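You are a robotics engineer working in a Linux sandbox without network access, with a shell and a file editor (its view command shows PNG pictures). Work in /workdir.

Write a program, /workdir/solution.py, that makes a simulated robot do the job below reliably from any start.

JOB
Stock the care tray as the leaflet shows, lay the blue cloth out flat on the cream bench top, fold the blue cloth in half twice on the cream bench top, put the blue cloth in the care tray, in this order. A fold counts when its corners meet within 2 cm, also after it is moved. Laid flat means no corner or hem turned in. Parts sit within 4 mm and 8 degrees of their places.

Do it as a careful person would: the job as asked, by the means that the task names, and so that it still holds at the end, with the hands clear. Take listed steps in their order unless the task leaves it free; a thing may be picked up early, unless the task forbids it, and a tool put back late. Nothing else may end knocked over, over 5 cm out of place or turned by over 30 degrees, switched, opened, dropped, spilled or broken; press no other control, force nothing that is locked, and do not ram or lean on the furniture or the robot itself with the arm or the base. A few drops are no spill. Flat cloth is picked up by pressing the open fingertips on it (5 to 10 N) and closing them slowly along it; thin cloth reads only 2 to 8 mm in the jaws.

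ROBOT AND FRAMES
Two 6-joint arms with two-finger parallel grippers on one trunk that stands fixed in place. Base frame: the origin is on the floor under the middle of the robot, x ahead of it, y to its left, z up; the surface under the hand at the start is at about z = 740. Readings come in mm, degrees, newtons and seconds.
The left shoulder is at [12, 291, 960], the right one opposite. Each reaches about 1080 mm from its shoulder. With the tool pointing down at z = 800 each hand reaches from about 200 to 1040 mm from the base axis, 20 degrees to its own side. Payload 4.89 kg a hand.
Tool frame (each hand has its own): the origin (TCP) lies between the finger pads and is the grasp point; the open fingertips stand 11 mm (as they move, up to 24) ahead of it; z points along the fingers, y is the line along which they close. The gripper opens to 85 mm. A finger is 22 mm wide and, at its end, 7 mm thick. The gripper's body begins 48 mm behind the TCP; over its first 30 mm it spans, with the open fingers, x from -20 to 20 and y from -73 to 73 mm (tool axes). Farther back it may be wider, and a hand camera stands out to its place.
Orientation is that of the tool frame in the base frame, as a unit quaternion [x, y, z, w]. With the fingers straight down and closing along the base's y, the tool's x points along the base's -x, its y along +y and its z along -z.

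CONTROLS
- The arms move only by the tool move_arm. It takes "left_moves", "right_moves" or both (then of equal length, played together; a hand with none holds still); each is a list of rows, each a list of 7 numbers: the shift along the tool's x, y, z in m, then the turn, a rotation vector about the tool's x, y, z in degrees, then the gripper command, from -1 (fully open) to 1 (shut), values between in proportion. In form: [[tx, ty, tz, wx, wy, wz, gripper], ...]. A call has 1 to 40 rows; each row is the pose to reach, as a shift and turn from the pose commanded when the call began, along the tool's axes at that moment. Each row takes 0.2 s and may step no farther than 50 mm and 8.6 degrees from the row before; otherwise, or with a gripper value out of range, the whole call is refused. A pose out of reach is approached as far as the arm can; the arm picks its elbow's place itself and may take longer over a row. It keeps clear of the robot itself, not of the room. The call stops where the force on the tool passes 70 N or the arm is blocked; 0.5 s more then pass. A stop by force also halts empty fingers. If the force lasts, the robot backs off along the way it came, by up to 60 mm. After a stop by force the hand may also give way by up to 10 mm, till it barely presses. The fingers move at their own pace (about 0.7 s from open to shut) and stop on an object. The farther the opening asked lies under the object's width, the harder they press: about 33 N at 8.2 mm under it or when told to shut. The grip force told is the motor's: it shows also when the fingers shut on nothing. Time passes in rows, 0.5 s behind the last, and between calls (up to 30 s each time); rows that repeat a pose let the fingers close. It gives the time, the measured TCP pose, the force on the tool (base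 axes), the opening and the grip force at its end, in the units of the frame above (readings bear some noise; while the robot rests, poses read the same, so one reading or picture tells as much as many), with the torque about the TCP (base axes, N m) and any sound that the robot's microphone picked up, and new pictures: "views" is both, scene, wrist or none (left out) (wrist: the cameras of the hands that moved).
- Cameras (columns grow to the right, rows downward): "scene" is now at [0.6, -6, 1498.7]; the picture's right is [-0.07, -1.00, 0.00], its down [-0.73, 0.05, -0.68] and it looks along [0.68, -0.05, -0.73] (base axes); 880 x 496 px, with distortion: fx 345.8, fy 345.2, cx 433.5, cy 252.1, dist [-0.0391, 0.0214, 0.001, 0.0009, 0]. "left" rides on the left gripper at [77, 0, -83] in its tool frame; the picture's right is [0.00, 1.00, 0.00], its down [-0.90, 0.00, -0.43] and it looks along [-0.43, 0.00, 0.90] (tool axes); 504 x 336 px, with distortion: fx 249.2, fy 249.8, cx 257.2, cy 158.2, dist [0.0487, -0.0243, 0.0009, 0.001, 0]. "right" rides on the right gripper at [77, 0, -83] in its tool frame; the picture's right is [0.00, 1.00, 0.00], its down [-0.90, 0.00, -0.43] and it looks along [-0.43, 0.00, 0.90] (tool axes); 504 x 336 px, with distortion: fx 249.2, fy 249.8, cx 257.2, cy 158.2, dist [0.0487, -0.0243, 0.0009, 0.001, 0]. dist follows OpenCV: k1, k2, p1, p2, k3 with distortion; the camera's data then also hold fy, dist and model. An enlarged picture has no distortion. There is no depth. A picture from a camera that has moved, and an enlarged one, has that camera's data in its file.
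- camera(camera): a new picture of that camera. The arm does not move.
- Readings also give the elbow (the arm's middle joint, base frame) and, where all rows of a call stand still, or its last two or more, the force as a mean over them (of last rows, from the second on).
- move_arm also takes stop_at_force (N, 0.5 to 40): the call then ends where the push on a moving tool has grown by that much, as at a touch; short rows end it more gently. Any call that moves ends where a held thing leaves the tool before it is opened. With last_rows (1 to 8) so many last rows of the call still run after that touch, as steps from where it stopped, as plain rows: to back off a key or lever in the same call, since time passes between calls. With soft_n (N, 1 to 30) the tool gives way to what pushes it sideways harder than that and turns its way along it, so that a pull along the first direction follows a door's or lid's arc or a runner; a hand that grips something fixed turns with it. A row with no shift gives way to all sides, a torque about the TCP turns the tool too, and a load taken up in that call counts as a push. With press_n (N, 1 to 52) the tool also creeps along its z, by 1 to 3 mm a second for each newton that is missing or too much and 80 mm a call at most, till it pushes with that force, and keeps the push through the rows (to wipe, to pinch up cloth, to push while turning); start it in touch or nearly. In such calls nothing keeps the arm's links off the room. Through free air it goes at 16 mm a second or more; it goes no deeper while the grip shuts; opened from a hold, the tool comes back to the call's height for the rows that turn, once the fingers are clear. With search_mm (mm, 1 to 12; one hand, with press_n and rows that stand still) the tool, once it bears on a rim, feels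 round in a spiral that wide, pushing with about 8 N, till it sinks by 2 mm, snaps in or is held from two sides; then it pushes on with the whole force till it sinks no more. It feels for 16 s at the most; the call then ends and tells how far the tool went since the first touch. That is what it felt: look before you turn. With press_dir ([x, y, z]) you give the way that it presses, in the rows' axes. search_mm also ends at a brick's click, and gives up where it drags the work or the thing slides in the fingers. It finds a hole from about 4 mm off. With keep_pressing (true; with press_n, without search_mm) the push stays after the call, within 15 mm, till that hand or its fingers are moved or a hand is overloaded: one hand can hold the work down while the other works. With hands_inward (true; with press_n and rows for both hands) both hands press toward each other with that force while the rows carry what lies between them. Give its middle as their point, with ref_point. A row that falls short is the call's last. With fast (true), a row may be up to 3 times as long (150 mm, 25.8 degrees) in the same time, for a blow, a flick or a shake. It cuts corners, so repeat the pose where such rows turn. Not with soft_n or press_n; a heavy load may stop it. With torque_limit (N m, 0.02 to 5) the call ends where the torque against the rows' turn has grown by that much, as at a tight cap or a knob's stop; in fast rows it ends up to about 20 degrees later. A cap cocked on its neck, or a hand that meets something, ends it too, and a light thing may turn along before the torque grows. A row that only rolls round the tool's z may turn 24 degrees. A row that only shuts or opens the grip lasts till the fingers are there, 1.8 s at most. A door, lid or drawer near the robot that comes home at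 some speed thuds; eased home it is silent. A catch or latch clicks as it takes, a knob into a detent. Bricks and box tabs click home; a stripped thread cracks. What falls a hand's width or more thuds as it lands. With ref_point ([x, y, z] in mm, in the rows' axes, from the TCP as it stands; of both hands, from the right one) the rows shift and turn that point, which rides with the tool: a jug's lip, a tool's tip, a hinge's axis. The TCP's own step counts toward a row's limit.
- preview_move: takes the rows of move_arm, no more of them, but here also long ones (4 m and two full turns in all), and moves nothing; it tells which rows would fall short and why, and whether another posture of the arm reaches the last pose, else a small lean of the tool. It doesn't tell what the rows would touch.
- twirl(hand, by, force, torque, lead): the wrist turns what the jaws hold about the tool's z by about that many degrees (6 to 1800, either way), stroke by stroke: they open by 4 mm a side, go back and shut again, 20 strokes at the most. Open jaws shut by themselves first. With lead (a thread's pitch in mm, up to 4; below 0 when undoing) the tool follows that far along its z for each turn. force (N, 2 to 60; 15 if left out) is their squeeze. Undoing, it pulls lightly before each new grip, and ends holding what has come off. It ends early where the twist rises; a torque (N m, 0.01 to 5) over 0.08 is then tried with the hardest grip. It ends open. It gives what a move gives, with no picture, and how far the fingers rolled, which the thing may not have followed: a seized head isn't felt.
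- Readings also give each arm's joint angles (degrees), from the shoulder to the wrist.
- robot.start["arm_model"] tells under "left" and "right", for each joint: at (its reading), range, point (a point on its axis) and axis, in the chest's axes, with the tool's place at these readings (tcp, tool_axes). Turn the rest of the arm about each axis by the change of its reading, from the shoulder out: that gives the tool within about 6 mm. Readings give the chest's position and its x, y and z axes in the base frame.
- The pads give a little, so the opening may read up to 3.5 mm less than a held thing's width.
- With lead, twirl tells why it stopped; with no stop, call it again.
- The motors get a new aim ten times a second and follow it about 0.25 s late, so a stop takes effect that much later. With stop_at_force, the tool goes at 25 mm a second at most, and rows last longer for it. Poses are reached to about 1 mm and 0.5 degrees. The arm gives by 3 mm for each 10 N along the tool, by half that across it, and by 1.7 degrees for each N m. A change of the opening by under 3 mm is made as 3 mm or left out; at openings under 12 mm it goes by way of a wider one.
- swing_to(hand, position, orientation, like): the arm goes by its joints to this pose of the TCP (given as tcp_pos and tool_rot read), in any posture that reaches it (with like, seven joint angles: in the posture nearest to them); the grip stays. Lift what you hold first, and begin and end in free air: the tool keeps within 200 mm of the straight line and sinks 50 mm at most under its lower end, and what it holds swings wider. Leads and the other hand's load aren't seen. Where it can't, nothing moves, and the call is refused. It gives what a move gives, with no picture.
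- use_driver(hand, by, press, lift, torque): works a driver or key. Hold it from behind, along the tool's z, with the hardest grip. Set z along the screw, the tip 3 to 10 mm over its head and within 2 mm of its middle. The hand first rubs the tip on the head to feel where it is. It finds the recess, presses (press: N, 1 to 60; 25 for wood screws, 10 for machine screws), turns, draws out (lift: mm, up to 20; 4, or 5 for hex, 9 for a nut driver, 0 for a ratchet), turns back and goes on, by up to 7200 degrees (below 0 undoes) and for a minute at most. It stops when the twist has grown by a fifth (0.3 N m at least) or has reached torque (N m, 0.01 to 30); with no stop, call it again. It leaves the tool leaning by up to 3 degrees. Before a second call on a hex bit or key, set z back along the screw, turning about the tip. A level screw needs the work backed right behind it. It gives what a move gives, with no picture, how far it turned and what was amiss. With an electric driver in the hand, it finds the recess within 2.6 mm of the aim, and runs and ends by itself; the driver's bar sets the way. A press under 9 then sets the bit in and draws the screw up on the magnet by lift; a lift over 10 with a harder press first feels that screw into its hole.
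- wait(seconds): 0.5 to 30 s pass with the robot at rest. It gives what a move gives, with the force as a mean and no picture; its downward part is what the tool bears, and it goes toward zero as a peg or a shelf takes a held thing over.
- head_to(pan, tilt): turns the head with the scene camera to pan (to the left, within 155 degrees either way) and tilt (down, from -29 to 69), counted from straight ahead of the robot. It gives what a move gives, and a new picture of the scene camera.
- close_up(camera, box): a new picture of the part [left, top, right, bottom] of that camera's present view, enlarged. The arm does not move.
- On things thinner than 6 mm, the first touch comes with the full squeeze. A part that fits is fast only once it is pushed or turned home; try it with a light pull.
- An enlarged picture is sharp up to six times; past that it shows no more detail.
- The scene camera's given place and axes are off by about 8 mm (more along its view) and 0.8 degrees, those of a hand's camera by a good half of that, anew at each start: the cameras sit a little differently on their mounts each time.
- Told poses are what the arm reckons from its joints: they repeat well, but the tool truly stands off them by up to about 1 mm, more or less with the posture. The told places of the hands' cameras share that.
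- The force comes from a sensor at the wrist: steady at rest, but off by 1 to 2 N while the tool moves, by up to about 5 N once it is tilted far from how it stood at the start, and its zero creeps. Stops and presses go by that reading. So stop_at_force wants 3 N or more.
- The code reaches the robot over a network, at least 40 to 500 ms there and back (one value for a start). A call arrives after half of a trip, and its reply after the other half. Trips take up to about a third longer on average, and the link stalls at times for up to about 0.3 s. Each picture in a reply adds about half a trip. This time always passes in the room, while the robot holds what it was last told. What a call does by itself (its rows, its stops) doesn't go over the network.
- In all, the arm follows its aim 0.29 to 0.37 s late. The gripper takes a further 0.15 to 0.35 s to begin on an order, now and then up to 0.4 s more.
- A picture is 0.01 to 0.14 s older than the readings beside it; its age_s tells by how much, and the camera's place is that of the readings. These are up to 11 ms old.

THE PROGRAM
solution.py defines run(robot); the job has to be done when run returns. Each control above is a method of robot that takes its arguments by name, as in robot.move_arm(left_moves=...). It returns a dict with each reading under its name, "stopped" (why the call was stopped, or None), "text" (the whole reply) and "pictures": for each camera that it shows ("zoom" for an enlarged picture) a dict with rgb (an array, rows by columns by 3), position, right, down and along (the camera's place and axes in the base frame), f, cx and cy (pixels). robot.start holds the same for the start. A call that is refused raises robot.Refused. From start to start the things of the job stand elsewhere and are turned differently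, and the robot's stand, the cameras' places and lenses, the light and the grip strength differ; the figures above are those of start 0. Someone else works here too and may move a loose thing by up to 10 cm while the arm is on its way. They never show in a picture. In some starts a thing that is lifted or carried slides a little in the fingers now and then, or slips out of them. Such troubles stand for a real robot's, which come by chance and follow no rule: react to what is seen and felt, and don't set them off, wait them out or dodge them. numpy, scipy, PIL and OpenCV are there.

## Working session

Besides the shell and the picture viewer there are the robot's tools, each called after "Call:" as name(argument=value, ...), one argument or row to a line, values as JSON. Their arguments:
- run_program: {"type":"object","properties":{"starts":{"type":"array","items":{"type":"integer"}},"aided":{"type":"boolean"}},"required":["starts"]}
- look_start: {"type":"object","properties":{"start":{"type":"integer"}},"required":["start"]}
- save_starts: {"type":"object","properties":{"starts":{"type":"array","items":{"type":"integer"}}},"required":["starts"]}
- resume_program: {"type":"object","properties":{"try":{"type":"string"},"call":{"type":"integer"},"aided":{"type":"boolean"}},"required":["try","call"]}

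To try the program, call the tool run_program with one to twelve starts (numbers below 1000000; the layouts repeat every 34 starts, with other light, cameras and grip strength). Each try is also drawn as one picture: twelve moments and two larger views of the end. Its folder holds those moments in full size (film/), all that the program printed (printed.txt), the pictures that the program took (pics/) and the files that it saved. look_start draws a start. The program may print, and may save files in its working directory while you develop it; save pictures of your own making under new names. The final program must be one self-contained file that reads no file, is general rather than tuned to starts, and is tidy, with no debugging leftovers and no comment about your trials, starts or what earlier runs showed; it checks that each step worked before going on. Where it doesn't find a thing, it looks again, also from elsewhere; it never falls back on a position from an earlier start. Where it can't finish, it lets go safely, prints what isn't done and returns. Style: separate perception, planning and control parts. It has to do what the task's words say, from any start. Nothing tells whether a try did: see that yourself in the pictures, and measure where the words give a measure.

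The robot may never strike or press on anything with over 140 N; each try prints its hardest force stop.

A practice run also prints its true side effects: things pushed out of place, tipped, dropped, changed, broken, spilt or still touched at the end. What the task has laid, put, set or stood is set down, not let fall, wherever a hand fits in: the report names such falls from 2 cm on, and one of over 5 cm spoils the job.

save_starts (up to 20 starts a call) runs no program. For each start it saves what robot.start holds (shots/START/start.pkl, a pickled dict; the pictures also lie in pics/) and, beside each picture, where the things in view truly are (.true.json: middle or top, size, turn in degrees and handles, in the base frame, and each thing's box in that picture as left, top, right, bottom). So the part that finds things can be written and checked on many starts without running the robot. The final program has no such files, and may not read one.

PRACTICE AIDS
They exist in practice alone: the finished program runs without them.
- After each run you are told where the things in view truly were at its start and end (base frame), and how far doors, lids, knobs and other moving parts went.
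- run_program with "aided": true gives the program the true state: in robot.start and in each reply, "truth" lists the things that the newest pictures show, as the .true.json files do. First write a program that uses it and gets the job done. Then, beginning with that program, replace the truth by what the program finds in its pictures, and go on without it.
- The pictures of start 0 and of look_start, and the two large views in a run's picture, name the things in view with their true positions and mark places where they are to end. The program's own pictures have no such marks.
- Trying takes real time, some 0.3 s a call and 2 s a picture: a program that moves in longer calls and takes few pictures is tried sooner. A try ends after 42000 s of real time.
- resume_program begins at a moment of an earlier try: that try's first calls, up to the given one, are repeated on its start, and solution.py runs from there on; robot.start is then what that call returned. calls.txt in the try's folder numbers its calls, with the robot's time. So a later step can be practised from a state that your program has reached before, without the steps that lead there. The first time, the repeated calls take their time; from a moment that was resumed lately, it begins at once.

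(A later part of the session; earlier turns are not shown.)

```bash
cd /workdir; ls; ls runs | tail -20; wc -l src/*.py; for s in 0 15; do echo == $s; cat runs/013_start$s/log.txt | tail -60; cat runs/013_start$s/printed.txt | tail -10; done
```

```text
exp
last.sh
mk.sh
mont.py
pics
runs
shots
solution.py
src
start0
tile.py
v
005_start6
005_start9
006_start0
006_start1
006_start12
006_start14
006_start26
006_start6
007_start12
008_start12
009_start12
010_start12
011_start12
012_start0
012_start12
012_start20
012_start5
013_start0
013_start15
013_start5
   93 src/a_geometry.py
  111 src/b_things.py
   99 src/c_view.py
  178 src/d_room.py
  142 src/e_items.py
  188 src/g_arms.py
   60 src/h_grasps.py
  117 src/m_control.py
  263 src/p_stock.py
   44 src/z_debug.py
 1295 total
== 0
  104 #88  held gripped 0.85 [1.8,0.1,-3.] [-1.,0.1,0.] true ([2.2,-0.8,0.] 0 64.0) 38.8
  106 #91  held lifted 0.91 [1.9,-0.1,-3.3] [-0.9,0.2,0.] true ([2.3,-0.9,-0.3] 0 64.0) 38.8
  112 #94  held over 0.89 [2.1,0.,-2.1] [-1.1,0.1,0.] true ([2.5,1.1,0.5] 0 -96.0) 38.8
  112 #96 tray 0.39 [-0.4,0.4,0.] 265.7
  116 #100  held hover 0.88 [2.1,-0.,-3.1] [-1.1,0.1,0.] true ([2.8,0.5,-0.2] 1 -96.0) 38.8
  118 #101    STOP stopped in row 5 (right hand): the force on the tool changed by as much as was asked; the commanded pose now lies on the row's line, as far along as t
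  118 #101 down [-0.3,-0.4,18.4] [0.6,0.2,-1.1]
  136 #102 search [-4.4,-4.3,-6.9] [4.3,-4.,7.6] clock: 136.5
left_tcp_pos: [398.7, 519.5, 1060.8]
left_tool_rot: [-0.003, 1.0, -0.001, 0.001]
left_ft_force: [0.2, -0.2, 0.3]
left_mean force: [0.16, -0.25, -0.07]
left_torque: [0.03, 0.02, -0.01]
left_opening: 85.2
left_grip_force: 0.0
left_joint angles: [-38.8, -22.5, 0.0, 119.8, 97.3, 89.9, -38.5
  144 #108 measure wood soap bottle 0.57 0.68 [527.6,-537.5,740.1]
  144 #108 label None
  147 #112 measure wood soap bottle 0.67 0.62 [526.2,-534.1,740.]
  147 #112 label 146.0
  150 #115 measure wood soap bottle 0.54 0.75 [526.7,-537.9,740.1]
  158 #119 grip 30.8 16.1
  158 #121  held gripped 0.95 [1.9,0.1,-2.8] [-0.9,0.,0.] true ([1.5,-0.7,0.] 0 -122.0) 30.8
  161 #124  held lifted 0.57 [-1.3,-0.2,0.3] [4.1,0.3,0.2] true ([2.,-1.3,24.9] 1 -119.0) 30.8
  164 #127  held over 0.70 [-0.7,-0.2,-2.3] [4.8,-0.6,0.2] true ([1.8,-0.7,24.] 0 -89.0) 30.8
  164 #129 tray 0.31 [-0.5,-2.7,-0.] 264.6
  167 #133  held hover 0.74 [1.8,0.2,-7.6] [4.1,-1.,0.2] true ([1.6,-1.2,25.2] 1 -89.0) 30.8
  169 #134    STOP stopped in row 4 (right hand): the force on the tool changed by as much as was asked; the commanded pose now lies on the row's line, as far along as t
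  169 #134 down [0.4,0.,21.6] [0.5,0.3,1.]
  187 #135 search [1.5,-4.3,20.4] [-0.2,0.6,6.4] clock: 186.6
left_tcp_pos: [398.7, 519.5, 1060.8]
left_tool_rot: [-0.003, 1.0, -0.001, 0.001]
left_ft_force: [-0.2, -0.1, -0.1]
left_mean force: [0.19, -0.25, -0.03]
left_torque: [0.0, -0.03, -0.01]
left_opening: 85.2
left_grip_force: 0.1
left_joint angles: [-38.8, -22.5, 0.0, 119.8, 97.3, 89.9, -38
  192 #141 measure beeswax jar 0.71 0.65 [618.9,-497.7,740.1]
  192 #141 label 82.0
  196 #144 measure beeswax jar 0.73 0.56 [616.9,-500.7,740.1]
  202 #148 grip 47.6 19.4
  202 #150  held gripped 0.82 [1.6,0.6,-3.3] [1.4,-0.9,0.] true ([2.8,-0.8,0.] 0 174.0) 47.6
  204 #151    STOP stopped in row 2 (right hand): the held thing left the tool; the commanded pose is now the measured one
  204 #153  held lifted 0.71 [-1.9,2.2,-5.4] [6.1,-2.6,0.4] true ([-3.1,1.6,54.1] 0 176.0) 41.6
  204 #155  held over 0.66 [-2.6,2.3,-3.8] [6.7,-2.6,0.5] true ([-3.1,1.6,54.1] 0 176.0) 41.6
  204 #155 Traceback (most recent call last):
  File "solution.py", line 1306, in run
    Stocking(control, survey).run()
    ~~~~~~~~~~~~~~~~~~~~~~~~~~~~~^^
  File "solution.py", line 1105, in run
    if self.attempt(kind):
       ~~~~~~~~~~~~^^^^^^
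  File "solution.py", line 1126, in attempt
    if not plans or not self.take(kind, plans[0]) or not self.seat(kind, plans[0]):
                                                         ~~~~~~~~~^^^^^^^^^^^^^^^^
  File "solution.py", line 1212, in seat
    raise Trouble(stopped)
<run_path>.Trouble: stopped in row 2 (right hand): the held thing left the tool; the commanded pose is now the measured one

== 15
   50 #47 tray [616.1,207.2,745.] 81.2 ((615.0 207.0 760.0) 81.0) bench [431.9,351.,740.] 0.50 leaf ([888.,125.2,740.] 2.00)
   50 #47 mounts (-0.26 -0.15 -0.05 -5.04 -4.93 -17.2) (0.02 0.21 -0.21 0.49 -3.12 -10.5) (0.14 -0.11 -0.27 -3.19 2.78 -5.21)
   50 #49 items ((bottle [10.9,-1.3] 163.0) (bottle [11.4,-0.3] 29.0) (ax jar [12.4,-0.8] 238.0) ( stick [8.4,3.2] 229.0) (up pen [3.4,1.2] 177.0))
   58 #53 measure worktop oil bottle 0.40 0.73 [717.4,-145.5,740.]
   58 #53 label None
   61 #57 measure worktop oil bottle 0.47 0.68 [718.8,-139.3,740.1]
   61 #57 label 164.0
   79 #67 measure worktop oil bottle 0.40 0.73 [717.6,-145.8,740.]
   79 #67 label None
   81 #71 measure worktop oil bottle 0.46 0.67 [718.8,-138.7,740.1]
   81 #71 label 164.0
   86 #74 measure worktop oil bottle 0.33 0.86 [710.1,-143.,740.1]
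   91 #78 measure worktop oil bottle 0.45 0.73 [717.8,-145.5,740.]
   91 #78 label None
   94 #82 measure worktop oil bottle 0.47 0.67 [718.7,-138.9,740.1]
   94 #82 label 164.0
   99 #85 measure worktop oil bottle 0.32 0.84 [710.,-143.1,740.1]
  104 #89 measure worktop oil bottle 0.46 0.74 [717.9,-145.7,740.]
  104 #89 label None
  107 #93 measure worktop oil bottle 0.47 0.66 [718.9,-139.1,740.1]
  107 #93 label 164.0
  113 #96 measure worktop oil bottle 0.31 0.85 [710.4,-143.1,740.1]
  118 #100 measure worktop oil bottle 0.44 0.74 [717.7,-145.6,740.]
  118 #100 label None
  120 #104 measure worktop oil bottle 0.47 0.67 [719.,-139.,740.1]
  120 #104 label 164.0
  126 #107 Traceback (most recent call last):
  File "solution.py", line 1306, in run
    Stocking(control, survey).run()
    ~~~~~~~~~~~~~~~~~~~~~~~~~~~~~^^
  File "solution.py", line 1108, in run
    raise Trouble(f"the {kind.name} is not in its hole")
<run_path>.Trouble: the worktop oil bottle is not in its hole
```

```bash
cd /workdir; cat src/a_geometry.py src/b_things.py src/c_view.py
```

```text
"""Stock the care tray, spread the cloth, fold it twice and lay it in the tray.

Parts: geometry, knowledge of the things, perception, planning, control, steps of the job.
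Lengths are in mm and angles in degrees, in the robot's base frame.
"""
import itertools
import math
from collections import namedtuple

import cv2
import numpy as np
from scipy import ndimage
from scipy.optimize import least_squares
from scipy.spatial.transform import Rotation


# ======================================================================================
# Geometry
# ======================================================================================

UP = np.array([0.0, 0.0, 1.0])
HANDS = ("left", "right")
OTHER = {"left": "right", "right": "left"}
Pose = namedtuple("Pose", "p R")


class Trouble(Exception):
    """A step could not be done."""


def norm(v):
    return float(np.linalg.norm(v))


def unit(v):
    return np.asarray(v, float) / max(norm(v), 1e-9)


def at(p, z=0.0):
    """The point over p at height z."""
    return np.array([p[0], p[1], z], float)


def apart(p, q):
    """Distance as seen from above."""
    return math.hypot(p[0] - q[0], p[1] - q[1])


def heading(angle):
    return np.array([math.cos(math.radians(angle)), math.sin(math.radians(angle)), 0.0])


def bearing(v):
    return math.degrees(math.atan2(v[1], v[0]))


def wrap(angle):
    return (angle + 180.0) % 360.0 - 180.0


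def cross(a, b):
    return np.array([a[1] * b[2] - a[2] * b[1], a[2] * b[0] - a[0] * b[2], a[0] * b[1] - a[1] * b[0]])


def rotation(vector):
    """Matrix of a rotation vector given in degrees."""
    return Rotation.from_rotvec(vector, degrees=True).as_matrix()


def rotation_vector(R):
    return Rotation.from_matrix(R).as_rotvec(degrees=True)


def tool_axes(yaw, pitch=0.0):
    """Fingers down, the hand facing yaw with its camera behind; pitch swings the fingers toward yaw."""
    face, c, s = heading(yaw), math.cos(math.radians(pitch)), math.sin(math.radians(pitch))
    return np.column_stack([-c * face - s * UP, heading(yaw + 90), s * face - c * UP])


def leaned(R, toward, angle):
    """R with the fingers swung by angle toward a bearing."""
    return rotation(heading(toward - 90) * angle) @ R


def yaw_of(R):
    return bearing(R[:, 1]) - 90.0


def ring(centre, radius, count):
    """Points of a level circle and their outward directions."""
    angles = np.arange(count) * 2 * math.pi / count
    outward = np.column_stack([np.cos(angles), np.sin(angles), np.zeros(count)])
    return centre + radius * outward, outward


# ======================================================================================
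# The things of the job
# ======================================================================================

# bands: (from height, to height, radius at the lower end, at the upper end, colour);
# hole: its place in the tray; hold: height of the grasp; label: heights of the label's white field.
Kind = namedtuple("Kind", "name radius height bands hole hold label")

LEAFLET_ORDER = (
    Kind("worktop oil bottle", 20.0, 106.0,
         ((0, 77, 20, 20, "brown"), (77, 91, 20, 10, "brown"), (91, 106, 10.5, 10.5, "black")),
         (105.0, 78.0), 70.0, (30, 50)),
    Kind("wood soap bottle", 16.0, 98.0,
         ((0, 72, 16, 16, "green"), (72, 83, 16, 10, "green"), (83, 98, 10.5, 10.5, "white")),
         (105.0, 26.0), 66.0, (30, 51)),
    Kind("beeswax jar", 24.0, 52.0,
         ((0, 39, 23.5, 23.5, "gold"), (39, 52, 24, 24, "gold")), (105.0, -31.0), 51.0, (7, 23)),
    Kind("touch-up stick", 10.5, 70.0,
         ((0, 50, 10.5, 10.5, "red"), (50, 70, 10.5, 10.5, "red")), (79.0, -87.0), 60.0, None),
    Kind("touch-up pen", 7.0, 72.0,
         ((0, 52, 7, 7, "white"), (52, 72, 7, 7, "black")), (131.0, -87.0), 62.0, None),
)

LABEL_SPAN = 153
BENCH_Z = 740.0
BENCH_WIDTH, BENCH_DEPTH = 1300.0, 800.0
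LEAFLET_WIDTH, LEAFLET_HEIGHT = 420.0, 275.0


class Placed:
    """Something that stands on the bench: u runs along its yaw, v to the left of that."""

    def __init__(self, centre, yaw):
        self.centre, self.yaw = np.array(centre, float), float(yaw)
        self.axes = np.array([heading(yaw), heading(yaw + 90), UP])

    def point(self, u, v, height=0.0):
        return self.centre + np.array([u, v, height], float) @ self.axes

    def local(self, points):
        return (np.asarray(points, float) - self.centre) @ self.axes.T

    def box_distance(self, points, low, high):
        """Distance from a box given in own axes; negative inside."""
        local = self.local(points)
        out = np.maximum(np.array(low) - local, local - np.array(high))
        return np.linalg.norm(np.maximum(out, 0), axis=-1) + np.minimum(out.max(-1), 0)


class Bench(Placed):
    """Placed by the middle of its front edge."""

    def inset(self, points):
        """How far the points lie inside the top's edges."""
        local = self.local(points)
        return np.minimum(np.minimum(local[..., 0], BENCH_DEPTH - local[..., 0]),
                          BENCH_WIDTH / 2 - abs(local[..., 1]))


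class Leaflet(Placed):
    """Placed by the middle of its foot, facing against its yaw."""

    def distance(self, points):
        return self.box_distance(points, (0, -LEAFLET_WIDTH / 2, -50), (200, LEAFLET_WIDTH / 2, LEAFLET_HEIGHT))


class Tray(Placed):
    """u runs from the open compartment to the block with the holes."""
    HALF = (155.0, 112.0)
    WALL, RIM, BLOCK_TOP, FLOOR = 8.0, 40.0, 30.0, 6.0
    BLOCK_FROM, PLAY = 55.0, 1.0

    def hole(self, kind, height=BLOCK_TOP):
        return self.point(*kind.hole, height)

    def compartment(self):
        return self.point((self.BLOCK_FROM - self.HALF[0] + self.WALL) / 2, 0, self.FLOOR)

    def footprint_distance(self, points):
        return self.box_distance(points, (-self.HALF[0], -self.HALF[1], -1e3), (*self.HALF, 1e3))

    def distance(self, points):
        (u, v), wall = self.HALF, self.WALL
        boxes = (((self.BLOCK_FROM, -v, -50), (u, v, self.BLOCK_TOP)), ((-u, -v, -50), (wall - u, v, self.RIM)),
                 ((-u, -v, -50), (self.BLOCK_FROM, wall - v, self.RIM)),
                 ((-u, v - wall, -50), (self.BLOCK_FROM, v, self.RIM)))
        return np.min([self.box_distance(points, *box) for box in boxes], 0)

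    @classmethod
    def outline(cls, empty):
        """Points on the top edges in own axes, their outward directions, and which are rims of holes."""
        points, outward, rims = [], [], []
        for kind in empty:
            rim = ring(np.array([*kind.hole, cls.BLOCK_TOP]), kind.radius + cls.PLAY, 32)
            points += list(rim[0])
            outward += list(rim[1])
            rims += [True] * 32
        (u, v), edges = cls.HALF, []
        for side in (-1, 1):
            for inset in (0, cls.WALL):
                edges.append(((25 - u, side * (v - inset), cls.RIM), (40, side * (v - inset), cls.RIM), (0, side, 0)))
            edges.append(((65, side * v, cls.BLOCK_TOP), (u - 10, side * v, cls.BLOCK_TOP), (0, side, 0)))
        edges += [((inset - u, 25 - v, cls.RIM), (inset - u, v - 25, cls.RIM), (-1, 0, 0)) for inset in (0, cls.WALL)]
        edges.append(((u, 10 - v, cls.BLOCK_TOP), (u, v - 10, cls.BLOCK_TOP), (1, 0, 0)))
        for first, last, direction in edges:
            points += list(np.linspace(first, last, 16))
            outward += [direction] * 16
            rims += [False] * 16
        return np.array(points), np.array(outward, float), np.array(rims)


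# ======================================================================================
# Perception
# ======================================================================================

class View:
    """A picture with its camera. mount corrects the told camera: turn, then shift, in its own axes."""

    def __init__(self, picture, camera, mount):
        self.camera = camera
        self.rgb = np.asarray(picture["rgb"], np.float32)
        self.told = Pose(np.array(picture["position"], float),
                         np.column_stack([picture["right"], picture["down"], picture["along"]]))
        self.focal = np.array([picture["f"], picture.get("fy", picture["f"])], float)
        self.middle = np.array([picture["cx"], picture["cy"]], float)
        self.dist = np.array(picture["dist"], float) if picture.get("dist") is not None else np.zeros(5)
        self.size = np.array(self.rgb.shape[1::-1])
        self.remount(mount)

    def remount(self, mount):
        self.eye = self.told.p + self.told.R @ mount[3:]
        self.axes = self.told.R @ rotation(mount[:3])

    def project(self, points):
        local = (np.asarray(points, float) - self.eye) @ self.axes
        depth = np.maximum(local[..., 2], 1.0)
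        x, y = local[..., 0] / depth, local[..., 1] / depth
        if self.dist.any():
            k1, k2, p1, p2, k3 = self.dist
            r = np.minimum(x * x + y * y, 3.0)
            gain = 1 + r * (k1 + r * (k2 + r * k3))
            x, y = (x * gain + 2 * p1 * x * y + p2 * (r + 2 * x * x),
                    y * gain + p1 * (r + 2 * y * y) + 2 * p2 * x * y)
        return np.stack([x, y], -1) * self.focal + self.middle

    def rays(self, pixels):
        flat = (np.asarray(pixels, float).reshape(-1, 2) - self.middle) / self.focal
        if self.dist.any():
            flat = cv2.undistortPoints(flat[:, None], np.eye(3), self.dist)[:, 0]
        return np.column_stack([flat, np.ones(len(flat))]) @ self.axes.T

    def onto(self, pixels, z):
        """Where the rays through the pixels meet the level plane at z."""
        rays = self.rays(pixels)
        return self.eye + rays * ((z - self.eye[2]) / rays[:, 2])[:, None]

    def colours(self, points):
        """Colours seen at an array of points, NaN outside the picture."""
        pixels = self.project(points).astype(np.float32)
        sheet = pixels.reshape(-1, pixels.shape[-2], 2) if pixels.ndim > 1 else pixels.reshape(1, 1, 2)
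        seen = cv2.remap(self.rgb, sheet, None, cv2.INTER_LINEAR, borderValue=(np.nan,) * 3)
        return seen.reshape(pixels.shape[:-1] + (3,))


class Plan:
    """A level grid for redrawing pictures as seen from above: rows run along x, columns along y."""

    def __init__(self, low, high, z, step):
        self.low, self.z, self.step = np.array(low[:2], float), z, step
        x, y = np.arange(low[0], high[0], step), np.arange(low[1], high[1], step)
        self.points = np.stack(np.broadcast_arrays(x[:, None], y[None, :], float(z)), -1)

    @classmethod
    def around(cls, centre, half, z, step):
        return cls(np.array(centre[:2]) - half, np.array(centre[:2]) + half, z, step)

    def place(self, cells):
        cells = np.asarray(cells, float)
        return np.concatenate([self.low + cells * self.step, np.full(cells.shape[:-1] + (1,), self.z)], -1)

    def cell(self, points):
        return (np.asarray(points, float)[..., :2] - self.low) / self.step

    def read(self, layer, points, outside=0.0):
        cells = np.moveaxis(self.cell(points), -1, 0)
        return ndimage.map_coordinates(np.asarray(layer, np.float32), cells, order=1, cval=outside)


def tones(rgb):
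    return np.log(rgb + 8.0)


def find_edges(view, points, outward, reach, brighter_outside=False):
    """The clearest change of colour within reach of each point, along its outward direction.

    Returns the pixels and the heights of the steps found there; 0 where nothing is seen."""
    pace = min(0.25, reach / 12)
    shifts = np.arange(-reach - 1.0, reach + 1.0 + pace / 2, pace)
    profile = tones(view.colours(points[:, None] + shifts[:, None] * outward[:, None]))
    slope = ndimage.gaussian_filter1d(profile, 0.45 / pace, axis=1, order=1, mode="nearest") / pace
    steps = slope.mean(2) if brighter_outside else np.sqrt((slope ** 2).mean(2))
    steps = np.nan_to_num(steps)
    rows = np.arange(len(points))
    best = np.argmax(steps * np.exp(-0.5 * (shifts / reach) ** 2), 1).clip(1, len(shifts) - 2)
    before, peak, after = steps[rows, best - 1], steps[rows, best], steps[rows, best + 1]
    between = np.clip(0.5 * (after - before) / np.maximum(2 * peak - before - after, 1e-6), -1, 1)
    found = points + (shifts[best] + between * pace)[:, None] * outward
    return view.project(found), np.where(np.isnan(profile).any((1, 2)), 0.0, peak)
```

```bash
cd /workdir; cat src/g_arms.py src/h_grasps.py
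```

```text
# ======================================================================================
# Planning
# ======================================================================================

CAMERA_ON_TOOL = np.array([77.0, 0.0, -83.0])
FULL_OPENING = 85.0


def fingertip_lead(opening):
    """How far the fingertips stand ahead of the TCP."""
    return 24.0 - 13.0 * (opening / FULL_OPENING) ** 2.3


def hand_spheres(opening):
    """Fingers, gripper body and camera as spheres (x, y, z, radius) in the tool's frame."""
    half, tip = opening / 2, fingertip_lead(opening)
    spheres = [(0, 0, z, 39) for z in (-95, -130, -165)] + [(0, 0, -70, 24), (45, 0, -100, 17), (77, 0, -90, 25)]
    for side in (-1, 1):
        spheres += [(x, side * (half + 4), z, 5) for x in (-6, 6) for z in (tip - 5, tip - 15)]
        spheres += [(0, side * (half + 10), tip - 30, 12), (0, side * (half + 14), tip - 48, 16),
                    (0, side * (38 + half * 0.38), -62, 20)]
    return np.array(spheres, float)


class Arm:
    """Reach and bulk of one arm, with its elbow up."""
    UPPER, FORE, OFFSET, WRIST, TOOL = 425.0, 392.0, 134.0, 100.0, 242.0
    ROLL = 171.0

    def __init__(self, hand, start):
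        self.hand, self.side = hand, 1.0 if hand == "left" else -1.0
        self.base = np.array(start["chest position"], float) + start["arm_model"][hand]["point"][0]

    def facing(self, pose):
        """Bearing of the plane in which the arm bends."""
        reach = pose.p - self.TOOL * pose.R[:, 2] - self.base
        return bearing(reach) + self.side * math.degrees(math.asin(self.OFFSET / max(apart(reach, (0, 0)), 135.0)))

    def _wrist(self, pose):
        outward = heading(self.facing(pose))
        normal = np.array([-outward[1], outward[0], 0.0])
        link = unit(cross(pose.R[:, 2], normal))
        centre = pose.p - self.TOOL * pose.R[:, 2]
        knuckle = centre - self.WRIST * link - self.base
        return outward, -self.side * normal, link, centre, knuckle @ outward, knuckle[2]

    def slack(self, pose):
        """Room left to the ends of the arm's range, in mm; negative out of reach."""
        _, _, link, _, out, up = self._wrist(pose)
        stretch = math.hypot(out, up)
        roll = math.degrees(math.acos(min(max(-link @ pose.R[:, 0], -1.0), 1.0)))
        return min(self.UPPER + self.FORE - stretch, stretch - 260.0, 5.0 * (self.ROLL - roll))

    def spheres(self, pose, opening):
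        outward, inward, link, centre, out, up = self._wrist(pose)
        stretch = min(math.hypot(out, up), self.UPPER + self.FORE)
        rise = math.atan2(up, out) + math.acos(min(1.0, (self.UPPER ** 2 + stretch ** 2 - self.FORE ** 2)
                                                   / (2 * self.UPPER * stretch)))
        elbow = self.base + self.UPPER * (math.cos(rise) * outward + math.sin(rise) * UP)
        end = self.base + out * outward + up * UP
        knuckle = centre - self.WRIST * link
        links = ((self.base + 138 * inward, elbow + 138 * inward, 6, 62), (elbow + 150 * inward, elbow, 3, 62),
                 (elbow, end, 8, 46), (end - 15 * inward, knuckle, 4, 44), (knuckle - 15 * link, centre, 3, 44),
                 (centre - 15 * pose.R[:, 2], centre + 50 * pose.R[:, 2], 2, 44))
        parts = [np.column_stack([first + np.outer(np.arange(count) / (count - 1), last - first), [radius] * count])
                 for first, last, count, radius in links]
        hand = hand_spheres(opening)
        hand[:, :3] = pose.p + hand[:, :3] @ pose.R.T
        return np.vstack(parts + [hand])

    def _lean_and_yaw(self, pose):
        axis = cross(-UP, pose.R[:, 2])
        lean = unit(axis) * math.degrees(math.atan2(norm(axis), -pose.R[2, 2]))
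        facing = self.facing(pose)
        return lean, facing + wrap(yaw_of(rotation(-lean) @ pose.R) - facing)

    def steps_between(self, first, last, pace):
        (lean, yaw), (last_lean, last_yaw) = self._lean_and_yaw(first), self._lean_and_yaw(last)
        turn = math.hypot(norm(last_lean - lean), last_yaw - yaw)
        return max(1, math.ceil(norm(last.p - first.p) / pace), math.ceil(turn / 7.5))

    def between(self, first, last, count):
        """count poses up to the last one, rolling the way round that the wrist allows."""
        (lean, yaw), (last_lean, last_yaw) = self._lean_and_yaw(first), self._lean_and_yaw(last)
        return [Pose(first.p + t * (last.p - first.p),
                     rotation(lean + t * (last_lean - lean)) @ tool_axes(yaw + t * (last_yaw - yaw)))
                for t in np.arange(1, count + 1) / count]

    def reaching(self, yaw, place, slack=15.0, most=36):
        """The pose with this yaw that leans outward no more than it has to; place gives the TCP for the axes."""
        upright = tool_axes(yaw)
        outward = bearing(place(upright) - self.base)
        for lean in range(0, most + 1, 3):
            axes = leaned(upright, outward, lean)
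            pose = Pose(place(axes), axes)
            if self.slack(pose) >= slack:
                return pose
        return None

    def viewpoint(self, target, distance, yaw, sight=(-12.0, 0.0), most=36):
        """A pose from which the hand's camera sees the target; sight: angles from the tool's z to its x and y."""
        ray = unit([math.tan(math.radians(sight[0])), math.tan(math.radians(sight[1])), 1.0])
        return self.reaching(yaw, lambda axes: target - axes @ (ray * distance + CAMERA_ON_TOOL), most=most)

    def rest(self):
        """Out of the way, and out of the scene camera's sight of the bench."""
        return Pose(np.array([400.0, self.side * 520.0, 1060.0]), tool_axes(0))


def gap_between(spheres, others):
    distances = np.linalg.norm(spheres[:, None, :3] - others[None, :, :3], axis=2)
    return float((distances - spheres[:, 3:] - others[:, 3]).min())


def item_spheres(item):
    kind = item.kind
    heights = np.linspace(kind.radius, kind.height - kind.radius, 4)
    return np.column_stack([item.foot + heights[:, None] * item.axis, [kind.radius * 1.25] * 4])


def item_distance(item, points):
    along = (points - item.foot) @ item.axis
    radial = np.linalg.norm(points - item.foot - along[..., None] * item.axis, axis=-1)
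    distances = []
    for low, high, radius, _, _ in item.kind.bands:
        out = np.stack([radial - radius, np.maximum(low - along, along - high)], -1)
        distances.append(np.linalg.norm(np.maximum(out, 0), axis=-1) + np.minimum(out.max(-1), 0))
    return np.min(distances, 0)


class World:
    """What is known of the things on the bench."""

    def __init__(self):
        self.bench = self.tray = self.leaflet = None
        self.items = {}
        self.stocked = []

    def empty_holes(self):
        return [kind for kind in LEAFLET_ORDER if kind not in self.stocked]

    def standing(self):
        seated = [Item(kind, self.tray.hole(kind, Tray.FLOOR), UP) for kind in self.stocked]
        return seated + [item for kind, item in self.items.items() if kind not in self.stocked]

    def distance(self, points, but=None):
        """From the points to the nearest thing, leaving out the item of one kind."""
        distances = [thing.distance(points) for thing in (self.tray, self.leaflet) if thing]
        distances += [item_distance(item, points) for item in self.standing() if item.kind is not but]
        return np.min(distances, 0) if distances else np.full(points.shape[:-1], 1e3)

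    def clearance(self, spheres, but=None):
        """From the spheres to the nearest thing, and from all but the fingers to the bench."""
        bulky = spheres[spheres[:, 3] > 16]
        return float(min((self.distance(spheres[:, :3], but) - spheres[:, 3]).min(),
                         (bulky[:, 2] - bulky[:, 3] - BENCH_Z).min(initial=1e3)))


def plan_route(arm, world, start, goal, opening, others, load=None, pace=45.0):
    """Poses from start to goal that keep clear of things and of the other arm, as low and direct as may be.

    load: the held item, in the tool's frame."""
    def room(pose):
        spheres = arm.spheres(pose, opening)
        free = min(world.clearance(spheres, load and load.kind), gap_between(spheres, others) - 15)
        if load:
            carried = item_spheres(Item(load.kind, pose.p + pose.R @ load.foot, pose.R @ load.axis))
            free = min(free, (world.distance(carried[:, :3], load.kind) - carried[:, 3]).min() + 12)
        return free

    needed = min(20.0, room(start) - 2, room(goal) - 2)
    low = max(start.p[2], goal.p[2])
    detours = [[]]
    for pull in (0.0, 0.12, 0.3):
        for z in (low, low + 30, low + 70, low + 130):
            detours.append([Pose(at(pose.p + pull * (arm.base - pose.p), z), pose.R) for pose in (start, goal)])
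    detours.append([Pose(start.p + UP * 40, start.R), arm.rest(), Pose(goal.p + UP * 40, goal.R)])
    for detour in detours:
        stations, poses = [start] + detour + [goal], []
        for first, last in zip(stations, stations[1:]):
            if norm(last.p - first.p) > 0.01 or last is goal or not np.allclose(first.R, last.R):
                poses += arm.between(first, last, arm.steps_between(first, last, pace))
        halfway = [Pose((a.p + b.p) / 2, b.R) for a, b in zip([start] + poses, poses)]
        if all(arm.slack(pose) > 1 for pose in poses) and all(room(pose) >= needed for pose in poses + halfway):
            return poses
    return None


Grasp = namedtuple("Grasp", "cost hand yaw pitch seat_yaw")


def open_for(kind):
    return 2 * kind.radius + 16


def grasp_pose(kind, foot, yaw, pitch, lift=0.0):
    return Pose(foot + UP * (kind.hold + lift + 0.2 * pitch), tool_axes(yaw, pitch))


def grasp_room(arm, world, kind, foot, yaw, pitch):
    """Clearance for coming down on an upright item; negative if the arm cannot."""
    poses = [grasp_pose(kind, foot, yaw, pitch, lift) for lift in (0, 35, kind.height - kind.hold + 50)]
    if min(arm.slack(pose) for pose in poses) < 12:
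        return -1e3
    return min(world.clearance(arm.spheres(pose, open_for(kind)), kind) for pose in poses)


def crowding(room):
    return 3.0 * max(0.0, 16.0 - room)


def plan_grasps(arms, world, item, turn=None):
    """Ways to take an upright item to its hole, the best first; turn is the one that its label asks for."""
    kind, yaws, plans = item.kind, np.arange(-180, 180, 10), []
    seat = world.tray.hole(kind, Tray.FLOOR)
    for arm, pitch in itertools.product(arms.values(), (0, 10, 20, 30)):
        if len(plans) > 200 and pitch:
            continue
        takes = [(yaw, grasp_room(arm, world, kind, item.foot, yaw, pitch)) for yaw in yaws]
        seats = [(yaw, grasp_room(arm, world, kind, seat, yaw, pitch)) for yaw in yaws]
        facings = [bearing(place - arm.base) for place in (item.foot, seat)]
        for (yaw, room), (seat_yaw, seat_room) in itertools.product(takes, seats):
            if min(room, seat_room) > 2:
                cost = (crowding(room) + crowding(seat_room) + 1.5 * pitch + 0.02 * apart(seat, arm.base)
                        + 0.04 * (abs(wrap(yaw - facings[0])) + abs(wrap(seat_yaw - facings[1]))))
                if turn is not None:
                    left = wrap(turn - (seat_yaw - yaw))
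                    seat_yaw, cost = (seat_yaw + left, cost) if abs(left) <= 5 else (seat_yaw, cost + 15 + 0.1 * abs(left))
                plans.append(Grasp(cost, arm.hand, float(yaw), pitch, float(seat_yaw)))
    return sorted(plans)


def plan_stroke(arms, world, kind, turn):
    """Hand, pitch, first and last yaw for as much of a turn of a seated item as there is room for."""
    seat, best = world.tray.hole(kind, Tray.FLOOR), None
    for arm, pitch in itertools.product(arms.values(), (0, 15)):
        facing = bearing(seat - arm.base)
        yaws = facing + math.copysign(1, turn) * np.arange(-150, 151, 5)
        free = [grasp_room(arm, world, kind, seat, yaw, pitch) > 5 for yaw in yaws]
        for i in np.flatnonzero(free):
            span = min(abs(turn), 5.0 * (len(list(itertools.takewhile(bool, free[i:]))) - 1))
            last = yaws[i] + math.copysign(span, turn)
            merit = span - pitch - 0.02 * abs((yaws[i] + last) / 2 - facing)
            if span > 0 and (best is None or merit > best[0]):
                best = (merit, arm.hand, pitch, float(yaws[i]), float(last))
    return best and best[1:]
```

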